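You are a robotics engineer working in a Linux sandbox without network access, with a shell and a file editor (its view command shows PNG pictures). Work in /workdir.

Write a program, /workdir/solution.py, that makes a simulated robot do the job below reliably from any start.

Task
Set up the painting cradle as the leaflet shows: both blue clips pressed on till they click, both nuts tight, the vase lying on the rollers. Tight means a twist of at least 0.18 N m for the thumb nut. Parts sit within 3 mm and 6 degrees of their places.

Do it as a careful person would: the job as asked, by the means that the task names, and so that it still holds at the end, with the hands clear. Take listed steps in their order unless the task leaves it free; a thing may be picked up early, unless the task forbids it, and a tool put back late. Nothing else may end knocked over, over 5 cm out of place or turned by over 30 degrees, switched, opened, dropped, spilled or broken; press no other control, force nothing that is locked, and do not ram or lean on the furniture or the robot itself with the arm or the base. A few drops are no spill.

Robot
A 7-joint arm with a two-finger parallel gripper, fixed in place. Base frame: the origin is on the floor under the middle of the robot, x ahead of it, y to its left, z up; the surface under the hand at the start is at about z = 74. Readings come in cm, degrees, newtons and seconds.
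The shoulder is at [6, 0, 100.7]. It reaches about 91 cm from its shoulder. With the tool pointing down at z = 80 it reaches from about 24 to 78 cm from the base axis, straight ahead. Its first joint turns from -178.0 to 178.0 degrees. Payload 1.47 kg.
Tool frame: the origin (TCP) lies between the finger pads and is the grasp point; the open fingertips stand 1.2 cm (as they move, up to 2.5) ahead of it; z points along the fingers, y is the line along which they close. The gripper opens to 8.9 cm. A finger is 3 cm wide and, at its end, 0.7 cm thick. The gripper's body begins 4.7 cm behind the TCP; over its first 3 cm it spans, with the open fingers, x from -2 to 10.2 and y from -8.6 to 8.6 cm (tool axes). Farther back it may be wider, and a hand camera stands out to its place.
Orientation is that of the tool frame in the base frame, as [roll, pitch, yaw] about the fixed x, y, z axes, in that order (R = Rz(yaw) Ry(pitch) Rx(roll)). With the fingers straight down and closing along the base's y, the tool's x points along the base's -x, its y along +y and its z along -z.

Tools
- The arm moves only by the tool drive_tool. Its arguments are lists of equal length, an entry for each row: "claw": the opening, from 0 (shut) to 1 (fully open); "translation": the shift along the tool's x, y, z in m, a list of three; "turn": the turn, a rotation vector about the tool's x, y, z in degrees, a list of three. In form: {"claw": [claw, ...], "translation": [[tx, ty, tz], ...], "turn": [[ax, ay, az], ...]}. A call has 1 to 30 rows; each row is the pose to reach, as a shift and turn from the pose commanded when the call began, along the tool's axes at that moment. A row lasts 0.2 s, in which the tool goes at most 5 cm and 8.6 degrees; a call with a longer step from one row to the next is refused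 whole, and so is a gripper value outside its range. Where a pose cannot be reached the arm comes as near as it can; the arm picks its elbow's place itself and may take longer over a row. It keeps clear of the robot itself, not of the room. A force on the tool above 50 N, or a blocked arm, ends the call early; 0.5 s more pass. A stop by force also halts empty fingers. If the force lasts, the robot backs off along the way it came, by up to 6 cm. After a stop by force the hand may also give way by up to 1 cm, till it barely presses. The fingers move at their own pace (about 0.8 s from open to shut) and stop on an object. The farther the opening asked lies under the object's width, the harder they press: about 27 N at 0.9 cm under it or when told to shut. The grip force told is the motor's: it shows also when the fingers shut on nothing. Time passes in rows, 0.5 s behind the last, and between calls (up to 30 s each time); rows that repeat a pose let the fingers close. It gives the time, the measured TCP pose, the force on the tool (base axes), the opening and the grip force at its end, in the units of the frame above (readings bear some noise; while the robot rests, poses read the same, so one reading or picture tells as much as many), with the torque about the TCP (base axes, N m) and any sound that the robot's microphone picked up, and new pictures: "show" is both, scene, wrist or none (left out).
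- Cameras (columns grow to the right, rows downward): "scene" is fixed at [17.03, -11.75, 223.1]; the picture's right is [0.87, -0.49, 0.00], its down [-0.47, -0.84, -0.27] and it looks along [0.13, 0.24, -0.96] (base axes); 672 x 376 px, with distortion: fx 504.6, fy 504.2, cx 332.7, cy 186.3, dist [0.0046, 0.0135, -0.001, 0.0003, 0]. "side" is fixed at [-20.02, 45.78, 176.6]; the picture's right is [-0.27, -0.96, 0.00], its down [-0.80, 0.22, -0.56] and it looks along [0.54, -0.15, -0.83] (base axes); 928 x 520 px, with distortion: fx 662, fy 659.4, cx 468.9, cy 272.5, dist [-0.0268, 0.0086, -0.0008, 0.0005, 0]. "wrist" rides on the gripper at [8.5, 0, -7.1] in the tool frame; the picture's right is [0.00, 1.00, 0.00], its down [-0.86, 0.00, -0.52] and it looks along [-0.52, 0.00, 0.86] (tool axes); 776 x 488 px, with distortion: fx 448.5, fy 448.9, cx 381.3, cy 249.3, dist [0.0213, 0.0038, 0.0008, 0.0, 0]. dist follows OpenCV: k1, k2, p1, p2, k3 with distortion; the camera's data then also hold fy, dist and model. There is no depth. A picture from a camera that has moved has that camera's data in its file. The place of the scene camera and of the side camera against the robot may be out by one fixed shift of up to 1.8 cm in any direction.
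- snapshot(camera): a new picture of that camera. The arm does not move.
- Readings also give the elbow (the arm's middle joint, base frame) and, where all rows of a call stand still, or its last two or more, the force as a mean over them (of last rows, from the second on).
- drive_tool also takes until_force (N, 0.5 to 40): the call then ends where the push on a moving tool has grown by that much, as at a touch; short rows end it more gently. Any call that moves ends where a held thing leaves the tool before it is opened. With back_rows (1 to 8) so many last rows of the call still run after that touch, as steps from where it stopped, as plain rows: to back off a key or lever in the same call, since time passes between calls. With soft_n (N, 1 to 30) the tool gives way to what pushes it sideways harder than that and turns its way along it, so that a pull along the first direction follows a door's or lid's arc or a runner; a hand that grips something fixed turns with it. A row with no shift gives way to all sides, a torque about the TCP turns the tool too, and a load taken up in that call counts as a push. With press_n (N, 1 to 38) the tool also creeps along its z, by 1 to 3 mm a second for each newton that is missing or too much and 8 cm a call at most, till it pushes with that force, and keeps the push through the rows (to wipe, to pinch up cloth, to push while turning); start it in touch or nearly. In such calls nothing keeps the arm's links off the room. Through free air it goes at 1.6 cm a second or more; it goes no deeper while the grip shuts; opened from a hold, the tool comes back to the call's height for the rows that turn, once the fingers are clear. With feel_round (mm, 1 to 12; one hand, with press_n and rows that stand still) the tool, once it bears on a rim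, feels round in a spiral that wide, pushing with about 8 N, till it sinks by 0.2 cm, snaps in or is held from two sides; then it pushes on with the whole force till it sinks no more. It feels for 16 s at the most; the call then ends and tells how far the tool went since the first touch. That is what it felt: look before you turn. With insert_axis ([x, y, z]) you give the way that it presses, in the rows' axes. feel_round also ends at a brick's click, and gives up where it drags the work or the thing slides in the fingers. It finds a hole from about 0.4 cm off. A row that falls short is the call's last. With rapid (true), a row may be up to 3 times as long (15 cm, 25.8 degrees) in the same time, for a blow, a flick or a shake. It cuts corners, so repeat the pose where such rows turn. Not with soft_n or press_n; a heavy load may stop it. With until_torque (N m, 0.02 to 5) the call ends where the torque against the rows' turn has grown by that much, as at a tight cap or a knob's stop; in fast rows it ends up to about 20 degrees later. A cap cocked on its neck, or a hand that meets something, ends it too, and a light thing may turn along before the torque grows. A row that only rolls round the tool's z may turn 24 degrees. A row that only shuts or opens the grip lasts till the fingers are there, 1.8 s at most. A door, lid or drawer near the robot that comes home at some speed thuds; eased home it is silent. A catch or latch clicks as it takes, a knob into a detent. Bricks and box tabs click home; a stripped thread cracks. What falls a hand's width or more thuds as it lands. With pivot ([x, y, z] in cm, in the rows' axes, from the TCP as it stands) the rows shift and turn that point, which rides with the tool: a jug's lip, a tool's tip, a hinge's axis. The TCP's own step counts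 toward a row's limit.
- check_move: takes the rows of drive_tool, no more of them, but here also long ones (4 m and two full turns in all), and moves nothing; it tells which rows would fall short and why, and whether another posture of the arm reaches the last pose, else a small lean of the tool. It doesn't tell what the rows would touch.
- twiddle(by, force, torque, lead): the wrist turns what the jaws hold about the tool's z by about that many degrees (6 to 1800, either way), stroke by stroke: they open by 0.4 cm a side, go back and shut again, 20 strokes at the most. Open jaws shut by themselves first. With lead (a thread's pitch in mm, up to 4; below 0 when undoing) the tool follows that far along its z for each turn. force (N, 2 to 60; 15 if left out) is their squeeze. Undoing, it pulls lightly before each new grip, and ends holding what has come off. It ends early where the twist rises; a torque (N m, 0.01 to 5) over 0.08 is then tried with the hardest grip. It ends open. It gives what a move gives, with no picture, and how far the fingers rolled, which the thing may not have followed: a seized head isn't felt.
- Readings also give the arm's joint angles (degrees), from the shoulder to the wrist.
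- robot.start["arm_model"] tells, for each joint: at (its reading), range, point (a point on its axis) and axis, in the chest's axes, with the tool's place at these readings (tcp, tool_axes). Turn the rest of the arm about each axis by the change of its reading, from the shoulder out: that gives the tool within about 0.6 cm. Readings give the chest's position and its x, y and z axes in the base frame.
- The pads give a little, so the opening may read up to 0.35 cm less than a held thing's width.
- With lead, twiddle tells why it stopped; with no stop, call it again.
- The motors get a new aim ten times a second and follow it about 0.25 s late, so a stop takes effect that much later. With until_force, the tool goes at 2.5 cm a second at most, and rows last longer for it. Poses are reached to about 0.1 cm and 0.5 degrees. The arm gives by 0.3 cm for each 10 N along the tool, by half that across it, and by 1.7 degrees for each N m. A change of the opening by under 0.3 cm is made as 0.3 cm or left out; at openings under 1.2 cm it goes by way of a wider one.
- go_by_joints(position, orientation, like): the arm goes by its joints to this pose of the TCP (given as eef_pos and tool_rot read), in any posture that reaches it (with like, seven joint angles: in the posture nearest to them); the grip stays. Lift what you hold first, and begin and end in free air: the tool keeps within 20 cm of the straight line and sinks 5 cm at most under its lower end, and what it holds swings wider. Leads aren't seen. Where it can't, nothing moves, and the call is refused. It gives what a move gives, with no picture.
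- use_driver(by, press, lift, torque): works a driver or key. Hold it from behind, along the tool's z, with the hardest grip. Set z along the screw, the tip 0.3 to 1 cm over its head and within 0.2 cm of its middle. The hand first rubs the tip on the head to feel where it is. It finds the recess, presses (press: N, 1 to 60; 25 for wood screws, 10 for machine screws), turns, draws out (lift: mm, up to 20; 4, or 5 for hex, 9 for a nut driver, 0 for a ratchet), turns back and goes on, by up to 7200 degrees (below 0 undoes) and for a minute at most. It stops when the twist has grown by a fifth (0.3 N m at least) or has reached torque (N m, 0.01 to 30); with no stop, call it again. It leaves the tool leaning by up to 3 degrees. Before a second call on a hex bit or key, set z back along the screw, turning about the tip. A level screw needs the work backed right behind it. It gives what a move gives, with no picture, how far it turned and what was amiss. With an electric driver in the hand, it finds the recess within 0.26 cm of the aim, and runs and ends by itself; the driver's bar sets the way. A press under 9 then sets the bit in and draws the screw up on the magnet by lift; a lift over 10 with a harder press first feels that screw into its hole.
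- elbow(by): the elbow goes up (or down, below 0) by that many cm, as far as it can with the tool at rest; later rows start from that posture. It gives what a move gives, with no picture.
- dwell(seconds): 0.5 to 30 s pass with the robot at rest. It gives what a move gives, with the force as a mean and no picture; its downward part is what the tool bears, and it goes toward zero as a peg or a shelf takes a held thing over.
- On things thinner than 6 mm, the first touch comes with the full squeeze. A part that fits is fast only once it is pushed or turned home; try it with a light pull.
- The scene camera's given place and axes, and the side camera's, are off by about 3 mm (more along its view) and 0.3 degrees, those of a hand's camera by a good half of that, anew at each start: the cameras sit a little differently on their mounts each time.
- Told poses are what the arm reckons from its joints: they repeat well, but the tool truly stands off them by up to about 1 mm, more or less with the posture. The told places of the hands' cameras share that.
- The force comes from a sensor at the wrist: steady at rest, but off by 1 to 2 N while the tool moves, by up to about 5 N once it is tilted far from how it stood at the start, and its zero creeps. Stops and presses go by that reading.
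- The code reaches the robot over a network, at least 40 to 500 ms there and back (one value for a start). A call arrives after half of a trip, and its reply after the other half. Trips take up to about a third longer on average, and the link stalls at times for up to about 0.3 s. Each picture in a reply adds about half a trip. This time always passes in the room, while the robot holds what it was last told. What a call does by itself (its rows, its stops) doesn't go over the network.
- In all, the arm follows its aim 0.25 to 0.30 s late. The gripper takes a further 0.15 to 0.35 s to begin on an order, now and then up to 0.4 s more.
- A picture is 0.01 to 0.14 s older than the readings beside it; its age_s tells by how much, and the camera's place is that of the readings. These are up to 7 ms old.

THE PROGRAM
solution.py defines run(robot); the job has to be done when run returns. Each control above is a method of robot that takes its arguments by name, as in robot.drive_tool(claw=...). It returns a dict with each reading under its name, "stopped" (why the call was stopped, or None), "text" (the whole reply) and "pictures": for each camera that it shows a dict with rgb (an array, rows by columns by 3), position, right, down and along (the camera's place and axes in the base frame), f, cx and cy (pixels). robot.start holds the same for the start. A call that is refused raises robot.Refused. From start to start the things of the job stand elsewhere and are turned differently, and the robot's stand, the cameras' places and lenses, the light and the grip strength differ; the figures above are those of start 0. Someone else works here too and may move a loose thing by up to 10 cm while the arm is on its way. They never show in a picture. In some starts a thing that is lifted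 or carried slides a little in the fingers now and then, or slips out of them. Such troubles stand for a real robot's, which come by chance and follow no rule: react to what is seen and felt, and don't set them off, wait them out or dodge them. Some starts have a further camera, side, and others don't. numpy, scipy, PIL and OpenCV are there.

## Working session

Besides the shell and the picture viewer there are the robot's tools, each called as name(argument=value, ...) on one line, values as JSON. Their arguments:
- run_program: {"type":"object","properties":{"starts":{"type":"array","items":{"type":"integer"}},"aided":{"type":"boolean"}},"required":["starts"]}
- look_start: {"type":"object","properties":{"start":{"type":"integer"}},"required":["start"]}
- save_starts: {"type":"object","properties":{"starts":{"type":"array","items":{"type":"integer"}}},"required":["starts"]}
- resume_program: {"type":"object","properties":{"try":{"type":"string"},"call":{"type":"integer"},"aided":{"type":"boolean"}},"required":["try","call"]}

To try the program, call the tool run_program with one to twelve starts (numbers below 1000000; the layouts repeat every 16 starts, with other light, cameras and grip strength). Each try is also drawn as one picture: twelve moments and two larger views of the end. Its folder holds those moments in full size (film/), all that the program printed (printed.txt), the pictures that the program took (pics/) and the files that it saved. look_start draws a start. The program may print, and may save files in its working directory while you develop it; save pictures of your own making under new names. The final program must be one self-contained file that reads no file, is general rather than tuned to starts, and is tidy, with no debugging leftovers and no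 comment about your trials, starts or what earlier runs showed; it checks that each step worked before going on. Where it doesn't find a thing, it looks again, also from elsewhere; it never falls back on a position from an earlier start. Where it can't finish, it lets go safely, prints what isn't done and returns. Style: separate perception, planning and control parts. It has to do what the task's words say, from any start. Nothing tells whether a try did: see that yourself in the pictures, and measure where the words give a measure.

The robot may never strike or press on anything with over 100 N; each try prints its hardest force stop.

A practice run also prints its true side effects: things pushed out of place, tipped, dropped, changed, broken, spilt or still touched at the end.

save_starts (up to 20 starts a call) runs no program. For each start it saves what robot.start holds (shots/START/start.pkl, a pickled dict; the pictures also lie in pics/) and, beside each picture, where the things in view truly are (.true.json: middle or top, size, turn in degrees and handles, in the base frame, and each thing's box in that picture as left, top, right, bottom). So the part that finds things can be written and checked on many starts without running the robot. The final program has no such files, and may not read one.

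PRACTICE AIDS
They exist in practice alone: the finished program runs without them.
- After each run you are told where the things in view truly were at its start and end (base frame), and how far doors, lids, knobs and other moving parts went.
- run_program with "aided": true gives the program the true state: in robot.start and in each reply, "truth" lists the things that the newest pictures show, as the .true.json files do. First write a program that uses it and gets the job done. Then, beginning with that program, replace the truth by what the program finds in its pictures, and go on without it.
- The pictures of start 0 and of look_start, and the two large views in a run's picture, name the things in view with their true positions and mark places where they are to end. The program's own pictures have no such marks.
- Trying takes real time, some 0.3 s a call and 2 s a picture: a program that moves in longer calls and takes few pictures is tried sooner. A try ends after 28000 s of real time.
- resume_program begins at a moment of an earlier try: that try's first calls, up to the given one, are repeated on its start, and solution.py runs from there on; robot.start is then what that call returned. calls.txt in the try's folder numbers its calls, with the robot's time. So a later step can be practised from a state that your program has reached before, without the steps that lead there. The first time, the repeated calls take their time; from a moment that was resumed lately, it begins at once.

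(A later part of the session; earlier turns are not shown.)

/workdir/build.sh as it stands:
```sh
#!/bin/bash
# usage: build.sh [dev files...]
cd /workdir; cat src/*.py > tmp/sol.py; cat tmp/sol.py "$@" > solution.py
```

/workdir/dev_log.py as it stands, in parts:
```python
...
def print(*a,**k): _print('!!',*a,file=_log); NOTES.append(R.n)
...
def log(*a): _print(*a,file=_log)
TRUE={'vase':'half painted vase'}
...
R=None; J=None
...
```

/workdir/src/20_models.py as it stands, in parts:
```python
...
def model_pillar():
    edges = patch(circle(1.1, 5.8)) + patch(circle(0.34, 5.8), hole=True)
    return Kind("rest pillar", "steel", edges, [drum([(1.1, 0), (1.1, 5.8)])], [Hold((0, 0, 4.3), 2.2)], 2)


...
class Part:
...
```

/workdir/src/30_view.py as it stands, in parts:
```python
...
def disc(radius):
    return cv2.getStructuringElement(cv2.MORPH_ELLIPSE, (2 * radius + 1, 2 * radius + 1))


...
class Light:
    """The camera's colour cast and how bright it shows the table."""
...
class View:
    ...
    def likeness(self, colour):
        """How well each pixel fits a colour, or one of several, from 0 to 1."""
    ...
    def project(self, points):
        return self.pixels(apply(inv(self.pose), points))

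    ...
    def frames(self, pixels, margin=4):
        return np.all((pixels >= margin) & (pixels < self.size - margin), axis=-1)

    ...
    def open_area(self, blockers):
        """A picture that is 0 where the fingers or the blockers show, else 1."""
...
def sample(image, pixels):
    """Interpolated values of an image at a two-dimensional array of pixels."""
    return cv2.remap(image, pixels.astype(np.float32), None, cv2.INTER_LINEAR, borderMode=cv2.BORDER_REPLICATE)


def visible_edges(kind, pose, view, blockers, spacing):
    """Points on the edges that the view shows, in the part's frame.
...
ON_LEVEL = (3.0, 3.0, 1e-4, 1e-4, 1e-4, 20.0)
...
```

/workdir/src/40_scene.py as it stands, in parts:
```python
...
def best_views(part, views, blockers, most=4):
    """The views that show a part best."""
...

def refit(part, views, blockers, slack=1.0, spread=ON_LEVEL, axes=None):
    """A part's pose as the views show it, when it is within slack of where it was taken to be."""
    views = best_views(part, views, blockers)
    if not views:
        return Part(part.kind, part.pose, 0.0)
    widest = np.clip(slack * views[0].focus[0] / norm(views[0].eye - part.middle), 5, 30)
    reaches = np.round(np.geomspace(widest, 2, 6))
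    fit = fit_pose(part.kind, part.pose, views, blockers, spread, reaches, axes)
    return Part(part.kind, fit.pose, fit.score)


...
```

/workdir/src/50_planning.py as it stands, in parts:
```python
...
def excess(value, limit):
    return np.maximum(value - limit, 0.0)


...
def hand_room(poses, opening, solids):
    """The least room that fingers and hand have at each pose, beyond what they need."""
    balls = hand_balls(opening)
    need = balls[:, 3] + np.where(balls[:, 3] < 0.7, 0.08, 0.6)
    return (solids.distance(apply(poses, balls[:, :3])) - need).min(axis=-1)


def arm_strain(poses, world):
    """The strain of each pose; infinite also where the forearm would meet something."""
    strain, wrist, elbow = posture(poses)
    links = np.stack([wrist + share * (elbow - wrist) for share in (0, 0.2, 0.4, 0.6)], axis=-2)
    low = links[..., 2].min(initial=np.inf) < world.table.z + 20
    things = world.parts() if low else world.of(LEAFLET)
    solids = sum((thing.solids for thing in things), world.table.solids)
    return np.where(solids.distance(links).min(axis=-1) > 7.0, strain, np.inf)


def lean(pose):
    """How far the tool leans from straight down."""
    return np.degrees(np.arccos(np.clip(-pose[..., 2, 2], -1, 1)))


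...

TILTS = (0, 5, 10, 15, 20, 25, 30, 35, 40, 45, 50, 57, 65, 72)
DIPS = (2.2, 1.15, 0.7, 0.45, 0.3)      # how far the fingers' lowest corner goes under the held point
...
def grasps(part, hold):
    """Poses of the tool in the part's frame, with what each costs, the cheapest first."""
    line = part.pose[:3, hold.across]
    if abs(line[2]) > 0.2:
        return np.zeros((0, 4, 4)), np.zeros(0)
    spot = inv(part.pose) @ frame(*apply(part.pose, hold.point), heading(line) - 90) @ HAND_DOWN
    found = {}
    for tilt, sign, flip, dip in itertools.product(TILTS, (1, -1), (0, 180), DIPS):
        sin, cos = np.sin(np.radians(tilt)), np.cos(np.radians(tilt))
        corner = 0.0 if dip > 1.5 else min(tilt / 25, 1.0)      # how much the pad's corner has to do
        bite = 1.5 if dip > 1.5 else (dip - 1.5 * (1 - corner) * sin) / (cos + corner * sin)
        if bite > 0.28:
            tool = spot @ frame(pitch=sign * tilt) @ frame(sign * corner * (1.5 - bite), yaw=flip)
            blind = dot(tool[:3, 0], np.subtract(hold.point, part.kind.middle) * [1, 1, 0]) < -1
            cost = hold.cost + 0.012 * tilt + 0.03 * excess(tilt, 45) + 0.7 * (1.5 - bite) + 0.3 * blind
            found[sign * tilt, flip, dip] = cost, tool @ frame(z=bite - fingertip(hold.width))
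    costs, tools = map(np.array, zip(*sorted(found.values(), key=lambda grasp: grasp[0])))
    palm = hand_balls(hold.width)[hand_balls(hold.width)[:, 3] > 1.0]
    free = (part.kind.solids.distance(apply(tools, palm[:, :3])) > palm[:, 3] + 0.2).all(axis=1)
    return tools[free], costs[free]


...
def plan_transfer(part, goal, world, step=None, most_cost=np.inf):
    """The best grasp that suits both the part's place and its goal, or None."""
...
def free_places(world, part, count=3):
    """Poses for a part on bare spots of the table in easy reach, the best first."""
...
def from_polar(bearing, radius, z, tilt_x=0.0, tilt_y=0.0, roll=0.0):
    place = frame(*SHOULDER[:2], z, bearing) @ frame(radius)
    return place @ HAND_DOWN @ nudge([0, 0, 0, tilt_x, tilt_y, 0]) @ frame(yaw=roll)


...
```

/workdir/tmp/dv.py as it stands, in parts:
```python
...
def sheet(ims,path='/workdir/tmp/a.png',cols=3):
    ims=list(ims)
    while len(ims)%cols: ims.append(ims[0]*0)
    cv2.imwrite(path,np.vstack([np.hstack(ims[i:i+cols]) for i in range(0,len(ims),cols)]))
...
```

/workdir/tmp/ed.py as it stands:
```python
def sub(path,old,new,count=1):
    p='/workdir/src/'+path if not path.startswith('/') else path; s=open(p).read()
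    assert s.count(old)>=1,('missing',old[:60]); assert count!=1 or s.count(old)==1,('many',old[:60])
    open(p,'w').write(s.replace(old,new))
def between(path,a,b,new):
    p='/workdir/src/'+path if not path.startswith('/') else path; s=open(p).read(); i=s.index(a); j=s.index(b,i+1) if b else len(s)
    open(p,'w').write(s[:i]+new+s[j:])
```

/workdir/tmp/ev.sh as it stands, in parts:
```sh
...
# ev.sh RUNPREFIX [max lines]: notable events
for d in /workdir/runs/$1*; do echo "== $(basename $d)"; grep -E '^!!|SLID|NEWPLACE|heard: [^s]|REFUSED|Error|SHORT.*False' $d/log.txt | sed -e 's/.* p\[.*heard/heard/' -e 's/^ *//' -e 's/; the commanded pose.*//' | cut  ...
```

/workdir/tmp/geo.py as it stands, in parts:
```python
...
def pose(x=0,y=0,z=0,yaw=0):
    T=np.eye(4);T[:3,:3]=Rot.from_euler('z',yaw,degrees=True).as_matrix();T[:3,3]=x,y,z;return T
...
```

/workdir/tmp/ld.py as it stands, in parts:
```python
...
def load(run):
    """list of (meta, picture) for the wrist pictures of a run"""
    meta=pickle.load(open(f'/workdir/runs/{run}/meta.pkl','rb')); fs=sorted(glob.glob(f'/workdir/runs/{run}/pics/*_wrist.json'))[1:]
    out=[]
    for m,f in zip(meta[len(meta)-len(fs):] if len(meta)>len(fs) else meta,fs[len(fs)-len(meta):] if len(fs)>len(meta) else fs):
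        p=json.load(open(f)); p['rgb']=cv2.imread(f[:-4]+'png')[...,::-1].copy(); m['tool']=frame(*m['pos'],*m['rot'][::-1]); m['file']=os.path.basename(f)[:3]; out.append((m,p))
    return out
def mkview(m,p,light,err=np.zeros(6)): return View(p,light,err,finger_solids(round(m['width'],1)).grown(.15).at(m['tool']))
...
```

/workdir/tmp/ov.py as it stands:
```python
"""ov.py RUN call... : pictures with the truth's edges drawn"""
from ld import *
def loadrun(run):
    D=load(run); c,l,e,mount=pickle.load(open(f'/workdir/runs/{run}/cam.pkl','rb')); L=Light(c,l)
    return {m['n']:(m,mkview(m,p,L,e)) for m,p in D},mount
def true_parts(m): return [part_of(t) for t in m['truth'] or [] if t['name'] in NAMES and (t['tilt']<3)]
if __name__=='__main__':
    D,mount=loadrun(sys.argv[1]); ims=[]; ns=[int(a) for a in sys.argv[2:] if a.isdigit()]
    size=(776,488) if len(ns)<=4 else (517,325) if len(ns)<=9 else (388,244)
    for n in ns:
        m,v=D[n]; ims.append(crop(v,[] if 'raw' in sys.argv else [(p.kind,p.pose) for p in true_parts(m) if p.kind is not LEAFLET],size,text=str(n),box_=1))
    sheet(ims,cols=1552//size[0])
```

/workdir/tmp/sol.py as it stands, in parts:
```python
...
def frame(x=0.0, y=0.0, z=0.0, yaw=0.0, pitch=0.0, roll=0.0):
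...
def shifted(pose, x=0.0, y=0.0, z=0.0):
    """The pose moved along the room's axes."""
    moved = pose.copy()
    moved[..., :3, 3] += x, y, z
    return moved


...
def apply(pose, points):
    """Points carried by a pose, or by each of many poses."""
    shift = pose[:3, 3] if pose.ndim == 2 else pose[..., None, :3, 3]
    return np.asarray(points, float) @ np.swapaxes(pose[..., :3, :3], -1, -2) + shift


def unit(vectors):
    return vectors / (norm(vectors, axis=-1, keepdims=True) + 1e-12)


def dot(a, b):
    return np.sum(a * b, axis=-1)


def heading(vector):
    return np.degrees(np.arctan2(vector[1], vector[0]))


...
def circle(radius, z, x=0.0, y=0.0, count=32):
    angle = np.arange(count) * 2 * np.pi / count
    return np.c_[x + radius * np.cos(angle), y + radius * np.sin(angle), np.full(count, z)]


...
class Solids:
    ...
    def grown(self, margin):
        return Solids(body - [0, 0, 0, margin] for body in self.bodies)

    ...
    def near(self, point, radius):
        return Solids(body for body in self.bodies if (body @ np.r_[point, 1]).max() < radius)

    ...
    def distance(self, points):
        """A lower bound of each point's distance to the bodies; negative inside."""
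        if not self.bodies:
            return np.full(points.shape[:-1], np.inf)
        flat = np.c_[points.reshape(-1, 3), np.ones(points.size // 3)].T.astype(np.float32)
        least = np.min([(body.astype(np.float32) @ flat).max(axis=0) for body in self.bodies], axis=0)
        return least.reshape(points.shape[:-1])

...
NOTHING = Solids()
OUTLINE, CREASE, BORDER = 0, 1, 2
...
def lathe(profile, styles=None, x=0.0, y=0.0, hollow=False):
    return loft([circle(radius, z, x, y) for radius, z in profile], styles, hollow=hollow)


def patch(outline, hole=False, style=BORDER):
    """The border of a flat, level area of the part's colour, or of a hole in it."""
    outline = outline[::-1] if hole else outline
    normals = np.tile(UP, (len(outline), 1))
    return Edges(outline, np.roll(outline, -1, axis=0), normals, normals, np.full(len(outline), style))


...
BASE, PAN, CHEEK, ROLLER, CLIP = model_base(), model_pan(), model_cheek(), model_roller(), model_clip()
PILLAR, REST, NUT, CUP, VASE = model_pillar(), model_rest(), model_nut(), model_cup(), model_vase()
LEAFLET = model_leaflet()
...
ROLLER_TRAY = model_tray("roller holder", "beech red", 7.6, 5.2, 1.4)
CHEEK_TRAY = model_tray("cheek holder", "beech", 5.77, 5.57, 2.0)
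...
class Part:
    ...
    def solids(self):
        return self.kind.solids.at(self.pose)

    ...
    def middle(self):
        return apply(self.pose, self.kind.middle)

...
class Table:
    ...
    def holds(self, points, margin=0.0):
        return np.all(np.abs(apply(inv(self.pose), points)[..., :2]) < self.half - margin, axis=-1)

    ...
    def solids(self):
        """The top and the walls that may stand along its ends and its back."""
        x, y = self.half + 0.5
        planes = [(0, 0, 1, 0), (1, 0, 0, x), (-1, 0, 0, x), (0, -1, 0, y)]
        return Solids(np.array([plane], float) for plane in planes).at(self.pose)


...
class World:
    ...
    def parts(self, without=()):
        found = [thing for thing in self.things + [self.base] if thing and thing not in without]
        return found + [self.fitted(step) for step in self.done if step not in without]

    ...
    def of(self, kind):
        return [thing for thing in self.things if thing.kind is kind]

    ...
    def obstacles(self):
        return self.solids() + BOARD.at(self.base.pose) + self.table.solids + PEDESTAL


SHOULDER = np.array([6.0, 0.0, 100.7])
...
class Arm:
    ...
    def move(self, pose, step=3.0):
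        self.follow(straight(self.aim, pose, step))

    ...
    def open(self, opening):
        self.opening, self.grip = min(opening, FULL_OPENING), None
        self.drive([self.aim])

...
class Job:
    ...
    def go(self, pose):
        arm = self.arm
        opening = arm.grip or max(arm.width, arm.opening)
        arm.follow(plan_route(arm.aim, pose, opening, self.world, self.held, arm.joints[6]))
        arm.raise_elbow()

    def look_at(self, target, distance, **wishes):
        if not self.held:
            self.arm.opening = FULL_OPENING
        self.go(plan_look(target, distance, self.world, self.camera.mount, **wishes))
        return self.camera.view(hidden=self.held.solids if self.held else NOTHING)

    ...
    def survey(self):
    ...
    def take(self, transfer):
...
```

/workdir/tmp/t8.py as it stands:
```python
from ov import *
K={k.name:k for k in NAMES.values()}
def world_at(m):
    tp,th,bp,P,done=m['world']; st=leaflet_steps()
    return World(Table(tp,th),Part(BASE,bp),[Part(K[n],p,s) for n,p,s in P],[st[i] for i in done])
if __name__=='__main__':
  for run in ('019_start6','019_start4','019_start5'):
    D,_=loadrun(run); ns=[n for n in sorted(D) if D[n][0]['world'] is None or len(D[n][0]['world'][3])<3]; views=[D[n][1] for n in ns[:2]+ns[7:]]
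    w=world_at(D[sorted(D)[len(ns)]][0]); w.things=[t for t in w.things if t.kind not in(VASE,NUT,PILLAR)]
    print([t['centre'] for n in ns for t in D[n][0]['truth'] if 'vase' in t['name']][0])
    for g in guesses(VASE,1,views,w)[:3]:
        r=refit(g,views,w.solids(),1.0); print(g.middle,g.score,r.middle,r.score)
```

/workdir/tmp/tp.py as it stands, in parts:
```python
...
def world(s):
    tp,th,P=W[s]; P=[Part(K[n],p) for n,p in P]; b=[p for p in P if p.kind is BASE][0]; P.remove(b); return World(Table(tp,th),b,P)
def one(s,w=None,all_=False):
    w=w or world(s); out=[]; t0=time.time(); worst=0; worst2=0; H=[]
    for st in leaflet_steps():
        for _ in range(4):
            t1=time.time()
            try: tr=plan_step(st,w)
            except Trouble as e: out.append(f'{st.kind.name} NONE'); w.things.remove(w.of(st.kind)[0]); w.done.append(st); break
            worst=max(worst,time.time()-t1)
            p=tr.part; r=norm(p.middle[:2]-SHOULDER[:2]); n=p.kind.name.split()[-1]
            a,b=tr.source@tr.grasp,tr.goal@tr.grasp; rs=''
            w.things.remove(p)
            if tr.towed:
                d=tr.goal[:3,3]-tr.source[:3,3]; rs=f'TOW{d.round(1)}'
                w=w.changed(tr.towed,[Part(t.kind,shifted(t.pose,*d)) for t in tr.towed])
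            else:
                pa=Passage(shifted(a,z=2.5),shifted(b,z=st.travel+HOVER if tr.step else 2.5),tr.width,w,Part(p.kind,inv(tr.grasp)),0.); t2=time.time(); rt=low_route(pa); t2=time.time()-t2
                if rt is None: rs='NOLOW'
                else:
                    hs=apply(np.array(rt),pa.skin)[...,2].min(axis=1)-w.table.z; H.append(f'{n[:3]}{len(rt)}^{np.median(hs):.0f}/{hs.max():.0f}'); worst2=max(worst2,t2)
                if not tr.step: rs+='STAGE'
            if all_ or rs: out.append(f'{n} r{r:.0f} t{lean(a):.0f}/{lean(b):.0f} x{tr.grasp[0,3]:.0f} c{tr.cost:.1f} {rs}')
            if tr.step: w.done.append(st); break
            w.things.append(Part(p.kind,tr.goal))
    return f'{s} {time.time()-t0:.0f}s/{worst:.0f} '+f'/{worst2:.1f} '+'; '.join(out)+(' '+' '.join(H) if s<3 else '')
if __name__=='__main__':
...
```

View /workdir/tmp/a.png

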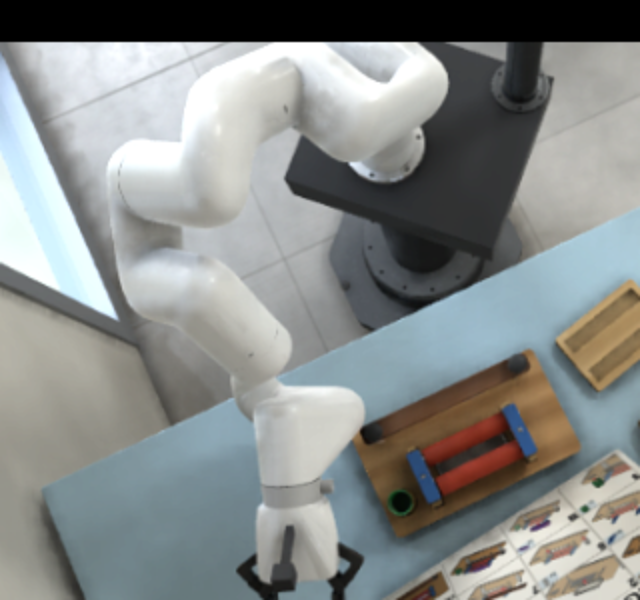

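```bash
cd /workdir/tmp && export OMP_NUM_THREADS=1 OPENBLAS_NUM_THREADS=1 && python - <<'E'
from ed import *
between('50_planning.py','''    low = links[..., 2].min''','''def lean(''','''    solids = sum((thing.solids for thing in world.of(LEAFLET)), world.table.solids)
    if links[..., 2].min(initial=np.inf) < world.table.z + 23:
        solids += world.solids(without=world.of(LEAFLET)).grown(3.5)
    return np.where(solids.distance(links).min(axis=-1) > 6.5, strain, np.inf)


''')
sub('50_planning.py',"45, 50, 57, 65, 72)","45, 50, 55)")
sub('50_planning.py'," + 0.03 * excess(tilt, 45)","")
E
cd ..; ./build.sh dev_log.py; cd tmp; sed -i 's/ if s<3 else / if s<0 else /' tp.py; python tp.py
cat > ../dev_scatter.py <<'E'

def _drop_views(s,spot,kind):
    spot=np.r_[spot[:2],s.world.table.z+1.5]; R.label='drop|'+kind.name+'|'+' '.join(map(str,spot.round(1)))
    for roll,slant in ((0,0),(110,35),(40,35),(-40,35),(-110,35)):
        try: s.look_at(spot,28,roll=roll,slant=slant,side=180-roll,without=s.world.parts())
        except Trouble as e: log('nolook',e)
    R.label=''
def _run(robot):
    s=Job(robot); s.survey(); w=s.world; arm=s.arm
    rng=np.random.default_rng(int(abs(w.base.middle[0])*1000)); used=[]
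    for kind in (CHEEK,CLIP,PILLAR,NUT,CUP,ROLLER,PAN,CHEEK,REST,VASE):
        try:
            tr=None
            for part in w.of(kind):
                for place in free_places(w,part,2):
                    tr=tr or plan_transfer(part,place,w)
            if not tr: continue
            s.transfer=tr; s.take(tr); arm.move(shifted(arm.aim,z=3))
            for _ in range(300):
                on=rng.choice(w.of(CHEEK_TRAY)+w.of(ROLLER_TRAY)+[w.base]*2); spot=on.middle+rng.uniform(-1,1,3)*[13,13,0]*(1 if on is w.base else .7)
                if kind is not CHEEK and rng.random()<.3 or kind is VASE: spot=w.base.middle+rng.uniform(-1,1,3)*[40,40,0]
                if not w.table.holds(spot,13) or any(norm((spot-u)[:2])<11 for u in used): continue
                t=from_polar(heading(spot-SHOULDER),norm((spot-SHOULDER)[:2]),76,rng.uniform(-25,25),rng.uniform(-40,40),rng.uniform(-90,90))
                skin=apply(s.held.pose,kind.skin); ob=w.obstacles()
                while t[2,3]<95 and (ob.distance(apply(t,skin)).min()<1.5 or hand_room(t,8,ob)<1): t[2,3]+=.5
                if t[2,3]<88 and np.isfinite(arm_strain(t,w)): break
            else: continue
            s.go(t); spot=apply(arm.pose@s.held.pose,kind.middle); arm.open(8.8); s.held=None; arm.move(shifted(arm.aim,z=6))
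        except Trouble as e:
            log('!!',e)
            if not s.held: continue
            spot=apply(arm.pose@s.held.pose,kind.middle); arm.open(8.8); s.held=None; arm.move(shifted(arm.aim,z=6))
        _drop_views(s,spot,kind)
        ts=[t for t in R.truth if t['name']==TRUE.get(kind.name,kind.name)]
        t=ts and min(ts,key=lambda t:norm(np.subtract(t['centre'],spot)))
        log('!! DROP',kind.name,spot,t and (t['centre'],t['tilt'])); used.append(np.array(t['centre']) if t else spot)
E
cd ..; ./build.sh dev_log.py dev_scatter.py
```

```text
0 9s/2 /0.2 
1 9s/1 /0.2 nut r73 t20/20 x0 c1.6 STAGE
2 9s/1 /0.2 clip r86 t45/45 x1 c2.6 STAGE
3 15s/7 /0.2 cheek r85 t35/35 x4 c4.7 TOW[-4.  0.  0.]; cheek r84 t45/45 x1 c5.0 NOLOW
4 11s/1 /0.2 nut r31 t5/5 x0 c2.0 STAGE
5 10s/2 /0.2 vase r78 t55/35 x-1 c3.0 NOLOW
6 10s/2 /0.2 clip r80 t40/40 x-0 c2.7 STAGE
8 10s/2 /0.2 
9 10s/2 /0.2 nut r77 t25/25 x-0 c1.7 STAGE
10 8s/1 /0.2 vase r56 t55/35 x1 c2.2 NOLOW
11 9s/2 /0.2 
13 9s/1 /0.2 
14 9s/1 /0.3 vase r65 t55/35 x-1 c2.5 NOLOW
15 7s/1 /0.2 
```

run_program(starts=[0,4,7,12], aided=true)

```text
start 0: the program ran to its end; ended at 587 s after 241 calls; force stops 0; side effects: none; picture: runs/020_start0/film.png
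truly, at the start (base frame, cm): cradle base middle [42.4, 31.1, 79.0], turned -45.0 degrees; drip pan middle [60.0, 10.8, 74.9], turned 131.0 degrees; slotted cheek middle [29.7, 65.9, 78.0], turned -44.0 degrees; rubber roller middle [19.2, 49.1, 76.2], turned -48.0 degrees; rest pillar middle [66.1, -5.8, 76.9], turned -177.0 degrees; slotted cheek middle [34.0, 61.7, 78.0], turned -44.0 degrees; rubber roller middle [23.3, 52.8, 76.2], turned -48.0 degrees; rest pillar middle [39.4, 12.1, 76.9], turned 1.0 degrees; hand rest middle [29.1, 25.0, 74.6], turned -55.0 degrees; brush cup middle [60.4, -3.4, 76.4], turned -157.0 degrees; half painted vase middle [74.7, 21.6, 80.0], turned 177.0 degrees; keeper clip middle [21.4, 75.4, 74.9], turned -9.0 degrees; thumb nut middle [43.3, 8.7, 74.9], turned 105.0 degrees; keeper clip middle [15.7, 40.6, 74.9], turned -167.0 degrees; thumb nut middle [48.7, 6.1, 74.9], turned -146.0 degrees
truly, at the end (base frame, cm): cradle base middle [42.4, 31.1, 79.0], turned -45.0 degrees; drip pan middle [22.9, 44.5, 76.3], turned -58.0 degrees; slotted cheek middle [35.8, 24.4, 76.6], turned 107.0 degrees; rubber roller middle [46.7, 29.2, 77.5], turned -140.0 degrees; rest pillar middle [28.2, 56.5, 76.2], turned -41.0 degrees; slotted cheek middle [24.7, 72.8, 74.6], turned 72.0 degrees; rubber roller middle [23.3, 52.8, 76.2], turned -48.0 degrees; rest pillar middle [39.4, 12.1, 76.9], turned 1.0 degrees; hand rest middle [28.8, 37.5, 76.6], turned -172.0 degrees; brush cup middle [44.1, 12.4, 76.4], turned 147.0 degrees; half painted vase middle [74.7, 21.6, 80.0], turned 177.0 degrees; keeper clip middle [22.4, 81.1, 74.9], turned -7.0 degrees; thumb nut middle [43.3, 8.7, 74.9], turned 105.0 degrees; keeper clip middle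 [15.6, 40.6, 74.9], turned -166.0 degrees; thumb nut middle [66.2, -3.1, 74.9], turned -95.0 degrees; leaflet middle [58.0, 47.6, 87.3], turned -47.0 degrees
notes []

start 4: the program ran to its end; ended at 643 s after 283 calls; force stops 0; side effects: cr pillar0 on the floor; picture: runs/020_start4/film.png
truly, at the start (base frame, cm): cradle base middle [47.0, -3.0, 79.0], turned -90.0 degrees; drip pan middle [55.8, -27.7, 74.9], turned 90.0 degrees; slotted cheek middle [68.2, 25.1, 78.0], turned -71.0 degrees; rubber roller middle [44.1, 22.7, 76.2], turned -90.0 degrees; rest pillar middle [71.4, -38.4, 76.9], turned -70.0 degrees; slotted cheek middle [70.1, 19.4, 78.0], turned -71.0 degrees; rubber roller middle [49.8, 22.7, 76.2], turned -90.0 degrees; rest pillar middle [66.1, -41.9, 76.9], turned 86.0 degrees; hand rest middle [31.1, 6.6, 74.6], turned 110.0 degrees; brush cup middle [39.2, -30.9, 76.4], turned 1.0 degrees; half painted vase middle [32.4, -20.7, 80.0], turned 13.0 degrees; keeper clip middle [45.9, 48.3, 74.9], turned 102.0 degrees; thumb nut middle [34.0, -14.4, 74.9], turned -81.0 degrees; keeper clip middle [33.1, 27.9, 74.9], turned 116.0 degrees; thumb nut middle [39.7, -24.6, 74.9], turned 159.0 degrees; roller holder middle [46.9, 22.7, 74.7], turned -90.0 degrees
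truly, at the end (base frame, cm): cradle base middle [47.0, -3.0, 79.0], turned -90.0 degrees; drip pan middle [48.2, 26.9, 78.0], turned -171.0 degrees; slotted cheek middle [59.2, -4.0, 74.6], turned 4.0 degrees; rubber roller middle [50.8, -20.2, 75.4], turned 177.0 degrees; rest pillar middle [23.5, 58.7, 1.1], turned -66.0 degrees; slotted cheek middle [48.8, -6.1, 76.6], turned 36.0 degrees; rubber roller middle [49.8, 22.7, 76.2], turned -90.0 degrees; rest pillar middle [66.1, -41.9, 76.9], turned 86.0 degrees; hand rest middle [48.8, -35.7, 74.6], turned 71.0 degrees; brush cup middle [70.4, 19.4, 78.4], turned 35.0 degrees; half painted vase middle [55.7, 31.6, 76.5], turned 42.0 degrees; keeper clip middle [45.9, 48.3, 74.9], turned 102.0 degrees; thumb nut middle [55.9, 17.0, 74.9], turned -133.0 degrees; keeper clip middle [40.0, 19.5, 75.1], turned 91.0 degrees; thumb nut middle [39.7, -24.6, 74.9], turned 159.0 degrees; roller holder middle [47.0, 22.7, 74.7], turned -90.0 degrees
notes []

start 7: the program ran to its end; ended at 632 s after 282 calls; force stops 0; side effects: none; picture: runs/020_start7/film.png
truly, at the start (base frame, cm): cradle base middle [47.0, 2.0, 79.0], turned -90.0 degrees; drip pan middle [35.7, -23.9, 74.9], turned -8.0 degrees; slotted cheek middle [61.0, 35.0, 78.0], turned -90.0 degrees; rubber roller middle [50.6, 50.0, 75.4], turned -20.0 degrees; rest pillar middle [27.6, -7.9, 76.9], turned 134.0 degrees; slotted cheek middle [61.0, 29.0, 78.0], turned -90.0 degrees; rubber roller middle [48.0, 30.9, 76.2], turned -109.0 degrees; rest pillar middle [56.0, -37.6, 76.9], turned -28.0 degrees; hand rest middle [32.8, 3.8, 74.6], turned -89.0 degrees; brush cup middle [73.7, -28.5, 76.4], turned 8.0 degrees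; half painted vase middle [51.9, -22.3, 80.0], turned -5.0 degrees; keeper clip middle [30.8, 22.4, 74.9], turned 14.0 degrees; thumb nut middle [46.4, -34.7, 74.9], turned 12.0 degrees; keeper clip middle [63.0, 44.5, 74.9], turned -10.0 degrees; thumb nut middle [32.7, -37.1, 74.9], turned -161.0 degrees; leaflet middle [68.3, 3.2, 87.3], turned -87.0 degrees
truly, at the end (base frame, cm): cradle base middle [47.0, 2.0, 79.0], turned -90.0 degrees; drip pan middle [60.3, 41.6, 76.1], turned 73.0 degrees; slotted cheek middle [51.5, -3.5, 76.6], turned 155.0 degrees; rubber roller middle [30.9, 22.0, 75.4], turned 133.0 degrees; rest pillar middle [27.6, -7.9, 76.9], turned 134.0 degrees; slotted cheek middle [44.8, -3.4, 77.3], turned 162.0 degrees; rubber roller middle [49.0, 29.2, 76.2], turned -119.0 degrees; rest pillar middle [37.1, 1.9, 76.4], turned -23.0 degrees; hand rest middle [42.3, 40.7, 75.3], turned 0.0 degrees; brush cup middle [50.6, 44.1, 76.4], turned -119.0 degrees; half painted vase middle [50.6, -28.7, 76.5], turned 67.0 degrees; keeper clip middle [29.1, 20.4, 74.9], turned 43.0 degrees; thumb nut middle [46.4, -34.7, 74.9], turned 12.0 degrees; keeper clip middle [46.4, 20.3, 75.5], turned -138.0 degrees; thumb nut middle [54.7, 10.9, 76.9], turned -78.0 degrees; leaflet middle [68.3, 3.2, 87.3], turned -87.0 degrees
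notes []

start 12: the program ran to its end; ended at 435 s after 196 calls; force stops 0; side effects: none; picture: runs/020_start12/film.png
truly, at the start (base frame, cm): cradle base middle [57.0, 2.0, 79.0], turned -90.0 degrees; drip pan middle [59.9, -42.3, 74.9], turned -5.0 degrees; slotted cheek middle [72.0, 34.0, 78.0], turned -85.0 degrees; rubber roller middle [54.3, 27.2, 76.2], turned -94.0 degrees; rest pillar middle [43.9, -20.7, 76.9], turned -3.0 degrees; slotted cheek middle [72.5, 28.0, 78.0], turned -85.0 degrees; rubber roller middle [51.3, 55.4, 75.4], turned 158.0 degrees; rest pillar middle [48.2, -29.6, 76.9], turned -30.0 degrees; hand rest middle [44.5, 5.8, 74.6], turned -92.0 degrees; brush cup middle [61.3, -21.0, 76.4], turned -72.0 degrees; half painted vase middle [74.0, -33.4, 80.0], turned -54.0 degrees; keeper clip middle [57.0, 42.1, 74.9], turned -150.0 degrees; thumb nut middle [69.0, -9.7, 74.9], turned 72.0 degrees; keeper clip middle [45.9, 40.6, 74.9], turned 107.0 degrees; thumb nut middle [52.9, -31.8, 74.9], turned 5.0 degrees; roller holder middle [57.1, 27.0, 74.7], turned -94.0 degrees
truly, at the end (base frame, cm): cradle base middle [57.0, 2.0, 79.0], turned -90.0 degrees; drip pan middle [59.9, -42.3, 74.9], turned -5.0 degrees; slotted cheek middle [67.3, 35.7, 78.1], turned -48.0 degrees; rubber roller middle [49.2, 34.5, 75.4], turned -110.0 degrees; rest pillar middle [68.4, 9.6, 75.1], turned 44.0 degrees; slotted cheek middle [67.7, 32.2, 79.2], turned -50.0 degrees; rubber roller middle [51.3, 55.4, 75.4], turned 158.0 degrees; rest pillar middle [48.2, -29.6, 76.9], turned -30.0 degrees; hand rest middle [44.5, 5.8, 74.6], turned -92.0 degrees; brush cup middle [55.4, 7.2, 78.4], turned 49.0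 degrees; half painted vase middle [74.0, -33.4, 80.0], turned -54.0 degrees; keeper clip middle [56.2, 19.0, 76.6], turned 88.0 degrees; thumb nut middle [69.0, -9.7, 74.9], turned 72.0 degrees; keeper clip middle [45.9, 40.6, 74.9], turned 107.0 degrees; thumb nut middle [55.9, -5.9, 76.9], turned 77.0 degrees; leaflet middle [81.9, 2.0, 87.3], turned -90.0 degrees
notes []
```

```bash
cd /workdir/tmp && export OMP_NUM_THREADS=1 OPENBLAS_NUM_THREADS=1 && grep -h 'find cradle\|find vase' ../runs/020*/log.txt | cut -c1-70 | paste -sd' '; grep -h '^!! [^D]' ../runs/020*/log.txt | cut -c1-120; cat > dd.py <<'E'
"""drop cases"""
from t8 import *
TN={v.name:k for k,v in NAMES.items()}
def cases(pattern='0[2-9]*'):
    out=[]
    for d in sorted(glob.glob('/workdir/runs/019*'))+sorted(glob.glob('/workdir/runs/'+pattern)):
        run=os.path.basename(d)
        if not os.path.exists(d+'/meta.pkl'): continue
        meta=pickle.load(open(d+'/meta.pkl','rb'))
        for lab,g in itertools.groupby(meta,lambda m:m['label']):
            if lab.startswith('drop'):
                g=list(g); a=lab[5:].replace('|',' ').split(); kind=' '.join(a[:-3]); spot=np.array(a[-3:],float)
                ts=[t for m in g for t in m['truth'] or [] if t['name']==TN[kind]]; w=world_at(g[0])
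                ts=[t for t in ts if not any(p.kind.name==kind and norm(p.middle-t['centre'])<.8 for p in w.parts())]
                t=min(ts,key=lambda t:norm(t['centre']-spot)) if ts else None
                out.append(dict(run=run,ns=[m['n'] for m in g],kind=kind,spot=spot,t=t))
    return out
def get(c):
    D=load(c['run']); cc,l,e,mount=pickle.load(open(f"/workdir/runs/{c['run']}/cam.pkl",'rb')); L=Light(cc,l)
    ms=[(m,p) for m,p in D if m['n'] in c['ns']]
    return [mkview(m,p,L,e) for m,p in ms],world_at(ms[0][0])
def around(v,centre,size,parts=(),text='',r=8):
    c=v.project(np.array(centre,float)); h=r*v.focus[0]/norm(v.eye-centre); sc=size/2/h
    M=np.array([[sc,0,size/2-sc*c[0]],[0,sc,size/2-sc*c[1]]])
    im=cv2.warpAffine(np.clip(255*(v.rgb[...,::-1]/(1.7*v.light.level))**.8,0,255).astype(np.uint8),M,(size,size))
    for p in parts:
        for u in v.project(apply(p.pose,visible_edges(p.kind,p.pose,v,NOTHING,4.0)[0])): cv2.circle(im,tuple(((M@[*u,1])*16).astype(int).tolist()),10,(0,255,0),-1,cv2.LINE_AA,4)
    cv2.putText(im,text,(3,12),0,.42,(0,255,255),1); return im
if __name__=='__main__':
    C=cases(); pickle.dump(C,open('cases.pkl','wb')); ims=[]
    for i,c in enumerate(C):
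        V,w=get(c); t=c['t']
        ims.append(around(V[0],t['centre'] if t else c['spot'],190,text=f"{i} {c['kind'].split()[-1]} "+(f"t{t['tilt']} d{norm((t['centre']-c['spot'])[:2]):.0f}" if t else 'none')))
    sheet(ims,cols=8)
E
python dd.py
```

```text
    @12 find cradle base [([42.4, 31.4, 79.1], 0.96)]     @42 find vase [([74.5, 21.5, 80.2], 0.76)]     @12 find cradle base [([56.9, 1.9, 79.1], 0.89)]     @42 find vase [([74.1, -33.4, 80.0], 0.63)]     @12 find cradle base [([47.0, -3.0, 79.1], 0.96)]     @42 find vase [([32.5, -20.6, 80.2], 0.72)]     @12 find cradle base [([47.2, 2.0, 79.1], 0.99)]     @42 find vase [([52.0, -22.0, 80.2], 0.63)]
!! the keeper clip has moved
!! the vase is not where it was
!! the arm did not get there (out of reach)
!! the slotted cheek is not where it was
!! the vase is not where it was
```

View /workdir/tmp/a.png

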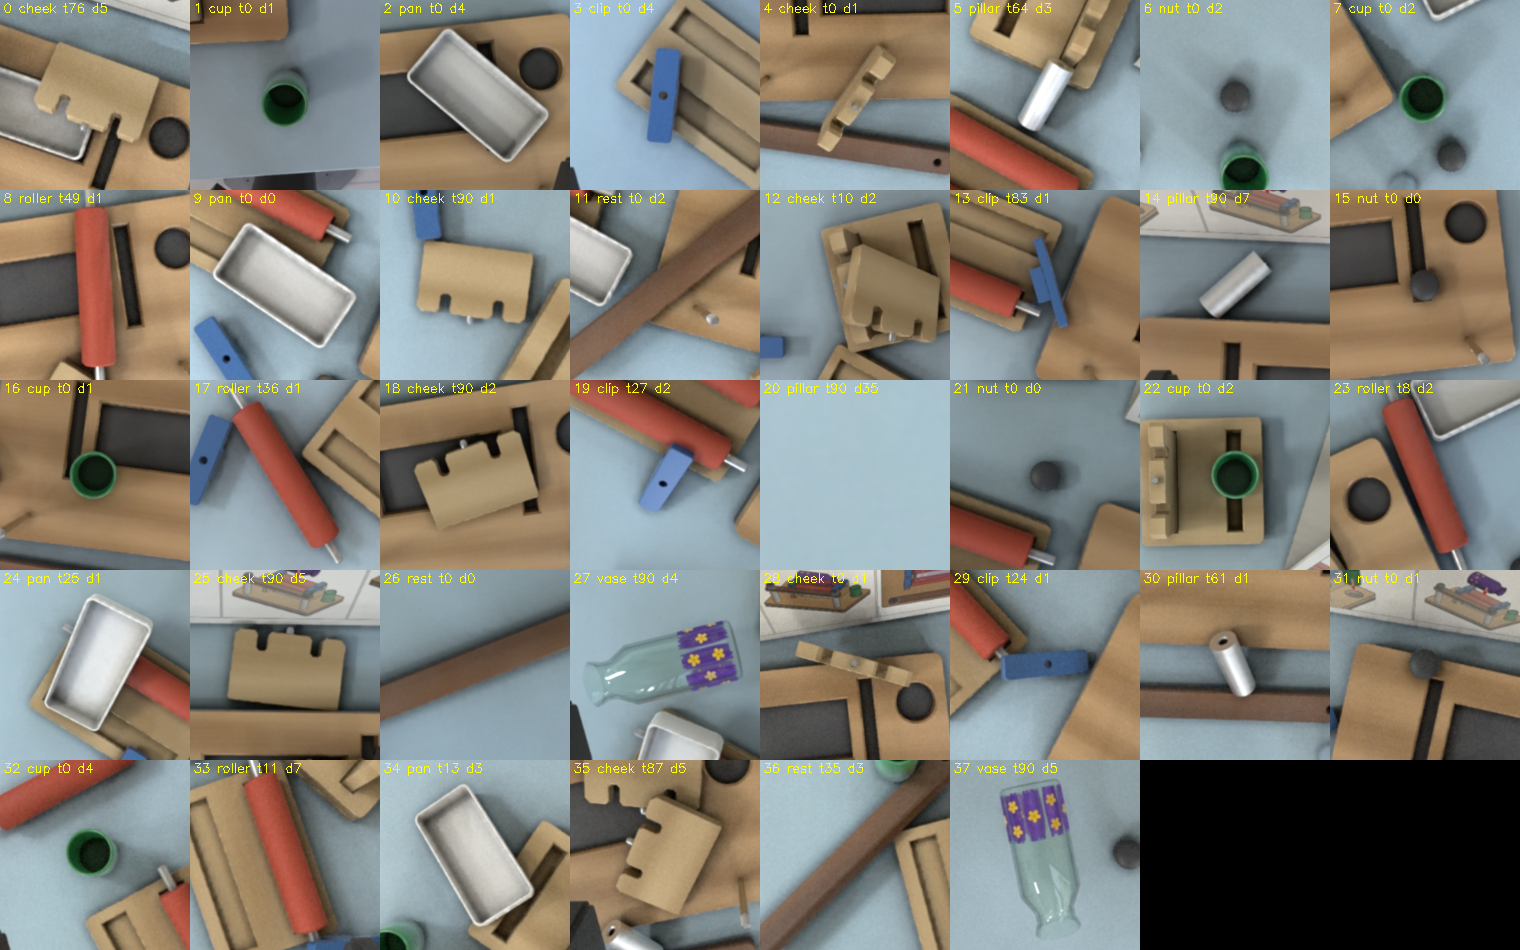

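```bash
cd /workdir/tmp && export OMP_NUM_THREADS=1 OPENBLAS_NUM_THREADS=1 && cat > ../src/45_fallen.py <<'E'
# ======================================================================
# Perception: a part that lies in any pose
# ======================================================================

VOXEL, FACINGS, HIGHEST_FOOT = 0.4, 16, 9.2
FREE = (2.0, 2.0, 2.0, 20.0, 20.0, 20.0)


def orientations(kind):
    """Turns that cover all the ways a part can lie, finely enough for its size."""
    half = np.ptp(kind.edges.start, axis=0) / 2
    lever = norm(half)

    def steps(radius, first, last):
        return np.arange(first, last + 1, 90 / np.ceil(max(1.7 * radius, 3)))

    if kind.axis is not None:
        tilts = [(pitch, 0) for pitch in steps(lever, 0, 90 if kind in (ROLLER, PILLAR) else 180)]
    else:
        tilts = [(pitch, roll) for pitch in steps(0.85 * lever, 0, 90)
                 for roll in steps(norm(half[1:]) * np.cos(np.radians(pitch)), 0, 359 * (pitch < 89))]
    return [frame(yaw=yaw, pitch=pitch, roll=roll) for pitch, roll in tilts for yaw in steps(1.15 * lever, 0, 359)]


def edge_evidence(view, colour):
    """For each way that an edge may face: how well each pixel suits the outline of a thing of this colour."""
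    smooth = cv2.GaussianBlur(view.rgb, (0, 0), 1.0)
    dx, dy = cv2.Sobel(smooth, -1, 1, 0, scale=0.3), cv2.Sobel(smooth, -1, 0, 1, scale=0.3)
    grid = np.stack(np.meshgrid(*map(np.arange, view.size)), axis=-1)
    for angle in np.arange(FACINGS) * 2 * np.pi / FACINGS:
        x, y = np.cos(angle), np.sin(angle)
        slope = excess(norm(dx * x + dy * y, axis=2) - 1.2 * norm(dy * x - dx * y, axis=2), 0)
        inside, outside = (sample(view.likeness(colour), grid + side * np.array([x, y])) for side in (-3, 3))
        merit = slope / (slope + 5 + 0.05 * smooth.mean(axis=2)) * inside * (1 - 0.6 * outside)
        merit = cv2.GaussianBlur(np.minimum(merit / 0.25, 1).astype(np.float32), (0, 0), 1.2)
        yield sum(cv2.dilate(merit, disc(radius)) for radius in (3, 6, 9)) / 3


def outline_votes(kind, views, world, centre, radius):
    """For each way that a part may be turned, the place near a centre where the views suit it best."""
    edges, lengths = kind.edges, norm(kind.edges.end - kind.edges.start, axis=1)
    marks = np.interp(np.arange(0.2, lengths.sum(), 0.45), np.r_[0, np.cumsum(lengths)], np.arange(len(lengths) + 1))
    which, share = marks.astype(int), marks[:, None] % 1
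    points = edges.start[which] * (1 - share) + edges.end[which] * share - kind.middle
    along, left, right = unit(edges.end - edges.start)[which], edges.left[which], edges.right[which]
    convex = dot(np.cross(left, right), along) > 0
    skin = (kind.skin - kind.middle)[np.linspace(0, len(kind.skin) - 1, 30).astype(int)]

    size = norm(kind.corners - kind.middle, axis=1).max() + VOXEL
    across = np.arange(-radius - size, radius + size, VOXEL)
    heights = np.arange(-VOXEL, HIGHEST_FOOT + 2 * size + VOXEL, VOXEL)
    voxels = np.stack(np.meshgrid(heights, across, across, indexing="ij")[::-1], axis=-1).reshape(-1, len(across), 3)
    voxels += [*centre[:2], world.table.z]
    strides = len(across) ** np.arange(3)
    blockers = world.solids(without=world.of(ROLLER_TRAY) + world.of(CHEEK_TRAY)).near(centre, 40)
    taken = (blockers.near(centre, radius + size + 8).distance(voxels).ravel() < -0.3) * np.int16(250)
    votes = []
    for view in views:
        pixels = view.project(voxels)
        shown = view.frames(pixels) & (sample(view.open_area(NOTHING), pixels) > 0.5)
        votes.append([np.where(shown, 100 * sample(evidence, pixels), 30).astype(np.uint8).ravel()
                      for evidence in edge_evidence(view, kind.colour)])

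    voxels, count = voxels.reshape(-1, 3), int(HIGHEST_FOOT / VOXEL) * strides[2]
    outside = (norm(voxels[:count, :2] - centre[:2], axis=1) > radius) * np.int16(20000)
    for turn in orientations(kind):
        first = int(round(1 - apply(turn, kind.corners - kind.middle)[:, 2].min() / VOXEL)) * strides[2]
        total, offsets = -outside, first + np.round(apply(turn, points) / VOXEL).astype(int) @ strides
        for view, facings in zip(views, votes):
            to_camera = view.pose[:3, :3].T @ turn[:3, :3]
            eye = (view.eye - centre) @ turn[:3, :3] - points
            rim = np.flatnonzero(convex & ((dot(left, eye) > 0) != (dot(right, eye) > 0)))
            rim = rim[np.linspace(0, len(rim) - 1, 20).astype(int)]
            normals = np.cross(along[rim], eye[rim]) * np.sign(dot(left, eye))[rim, None] @ to_camera.T
            for offset, facing in zip(offsets[rim], np.round(heading(normals.T) * FACINGS / 360).astype(int)):
                votes_here = facings[facing % FACINGS][max(offset, 0):][:count]
                total[:len(votes_here)] += votes_here
        for offset in first + np.round(apply(turn, skin) / VOXEL).astype(int) @ strides:
            taken_here = taken[max(offset, 0):][:count]
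            total[:len(taken_here)] -= taken_here
        best = total.argmax()
        yield Part(kind, frame(*voxels[first + best]) @ turn @ frame(*-kind.middle), total[best] / (2000 * len(views)))


def same_place(a, b, tolerance):
    """Whether two poses of a part fill the same room, to within a tolerance."""
    return b.solids.distance(apply(a.pose, a.kind.corners)).max() < tolerance


def find_fallen(kind, views, world, centre, radius=9.0):
    """The poses near a centre that suit a part best, however it lies, the best first."""
    guesses_ = []
    for guess in sorted(outline_votes(kind, views, world, centre, radius), key=lambda part: -part.score)[:300]:
        if len(guesses_) < 12 and not any(same_place(guess, other, 0.8) for other in guesses_):
            guesses_.append(guess)
    blockers = world.solids(without=world.of(ROLLER_TRAY) + world.of(CHEEK_TRAY))
    fits = [(refit(refit(guess, views, blockers, 0.7, FREE, most=5), views, blockers, 0.3, FREE, most=5), guess) for guess in guesses_]
    return sorted(fits, key=lambda fit: -fit[0].score)


E
python - <<'E'
from ed import *
sub('40_scene.py','spread=ON_LEVEL, axes=None):\n    """A part','spread=ON_LEVEL, axes=None, most=4):\n    """A part')
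sub('40_scene.py','views = best_views(part, views, blockers)','views = best_views(part, views, blockers, most)')
sub('20_models.py','edges = patch(circle(1.1, 5.8)) + patch(circle(0.34, 5.8), hole=True)','edges = patch(circle(1.1, 5.8)) + patch(circle(0.34, 5.8), hole=True)')
E
cat > t9.py <<'E'
from dd import *
C=pickle.load(open('cases.pkl','rb')); cv2.setNumThreads(1)
PILLAR.edges=lathe([(1.1,0),(1.1,5.8)],[CREASE]*2)
def one(i):
    c=C[i]; V,w=get(c); t=c['t']; k=K[c['kind']]; t0=time.time()
    f=find_fallen(k,V,w,c['spot']); p,g=f[0]
    tilt=np.degrees(np.arccos(p.pose[2,2])); oth=[q.score for q,_ in f if not same_place(q,p,.6)]+[0]
    e=norm(p.middle-t['centre']); rank=sorted([-x.score for _,x in f]).index(-g.score)
    s=f"{i} {k.name.split()[-1]} e{e:.2f} t{tilt:.0f}/{t['tilt']} s{p.score:.2f}/{oth[0]:.2f} g{g.score:.2f}#{rank} {time.time()-t0:.0f}s"
    return s,[around(v,t['centre'],190,[p],f'{i}') for v in (V[0],V[-1])]
if __name__=='__main__':
    from multiprocessing import Pool
    ims=[]; out=[]
    for s,im in Pool(2).imap(one,[int(a) for a in sys.argv[1:]] or range(len(C))): out.append(s); ims+=im
    print(' | '.join(out)); sheet(ims,cols=8)
E
cd ..; ./build.sh dev_log.py; cd tmp; time python t9.py 0 4 5 8 12 13 18 24
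```

```text
0 cheek e0.14 t74/76 s0.78/0.55 g0.84#4 16s | 4 cheek e0.09 t0/0 s0.73/0.44 g0.72#4 18s | 5 pillar e0.13 t116/64 s0.73/0.41 g0.71#5 6s | 8 roller e0.15 t3/49 s0.96/0.00 g0.77#6 8s | 12 cheek e3.67 t75/10 s0.76/0.65 g0.81#3 19s | 13 clip e0.10 t83/83 s0.84/0.48 g0.74#9 10s | 18 cheek e0.17 t90/90 s0.78/0.00 g0.83#5 21s | 24 pan e0.19 t154/25 s0.85/0.56 g0.83#4 22s
real	1m7.009s
user	2m6.834s
sys	0m0.571s
```

```bash
cd /workdir/tmp && export OMP_NUM_THREADS=1 OPENBLAS_NUM_THREADS=1 && time python t9.py 1 2 3 6 9 10 11 12 14 15 16 17 19 21 22 23 25 26 27 28 29 30 31 33 34 35 36 37
```

```text
1 cup e0.11 t0/0 s0.82/0.00 g0.65#11 5s | 2 pan e0.04 t0/0 s0.87/0.60 g0.91#2 18s | 3 clip e0.13 t1/0 s0.94/0.57 g0.73#8 8s | 6 nut e0.11 t1/0 s0.96/0.00 g0.98#0 4s | 9 pan e0.12 t0/0 s0.89/0.63 g0.93#1 18s | 10 cheek e0.13 t89/90 s0.74/0.50 g0.70#8 15s | 11 rest e0.11 t179/0 s0.85/0.74 g0.85#6 80s | 12 cheek e3.67 t75/10 s0.76/0.65 g0.81#3 15s | 14 pillar e0.11 t90/90 s0.85/0.48 g0.71#7 5s | 15 nut e0.29 t61/0 s0.71/0.56 g0.90#1 4s | 16 cup e0.17 t2/0 s0.65/0.00 g0.72#4 5s | 17 roller e0.10 t4/36 s0.96/0.00 g0.68#7 7s | 19 clip e0.13 t27/27 s0.86/0.50 g0.68#9 8s | 21 nut e0.12 t1/0 s0.99/0.78 g0.99#0 4s | 22 cup e0.18 t0/0 s0.76/0.42 g0.64#9 5s | 23 roller e0.13 t3/8 s0.88/0.00 g0.76#5 7s | 25 cheek e0.14 t90/90 s0.82/0.00 g0.73#9 15s | 26 rest e0.13 t172/0 s0.78/0.78 g0.80#4 85s | 27 vase e7.39 t91/90 s0.68/0.67 g0.75#6 6s | 28 cheek e0.09 t1/0 s0.81/0.59 g0.85#1 16s | 29 clip e0.17 t24/24 s0.93/0.67 g0.72#6 8s | 30 pillar e0.13 t119/61 s0.71/0.37 g0.58#10 5s | 31 nut e0.41 t175/0 s0.92/0.00 g0.91#1 4s | 33 roller e0.16 t20/11 s0.90/0.00 g0.66#8 7s | 34 pan e1.03 t12/13 s0.78/0.00 g0.86#1 17s | 35 cheek e0.15 t87/87 s0.79/0.71 g0.85#1 17s | 36 rest e0.19 t147/35 s0.93/0.73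 g0.76#6 74s | 37 vase e7.19 t90/90 s0.74/0.74 g0.77#3 6s
real	4m39.772s
user	8m11.051s
sys	0m1.491s
```

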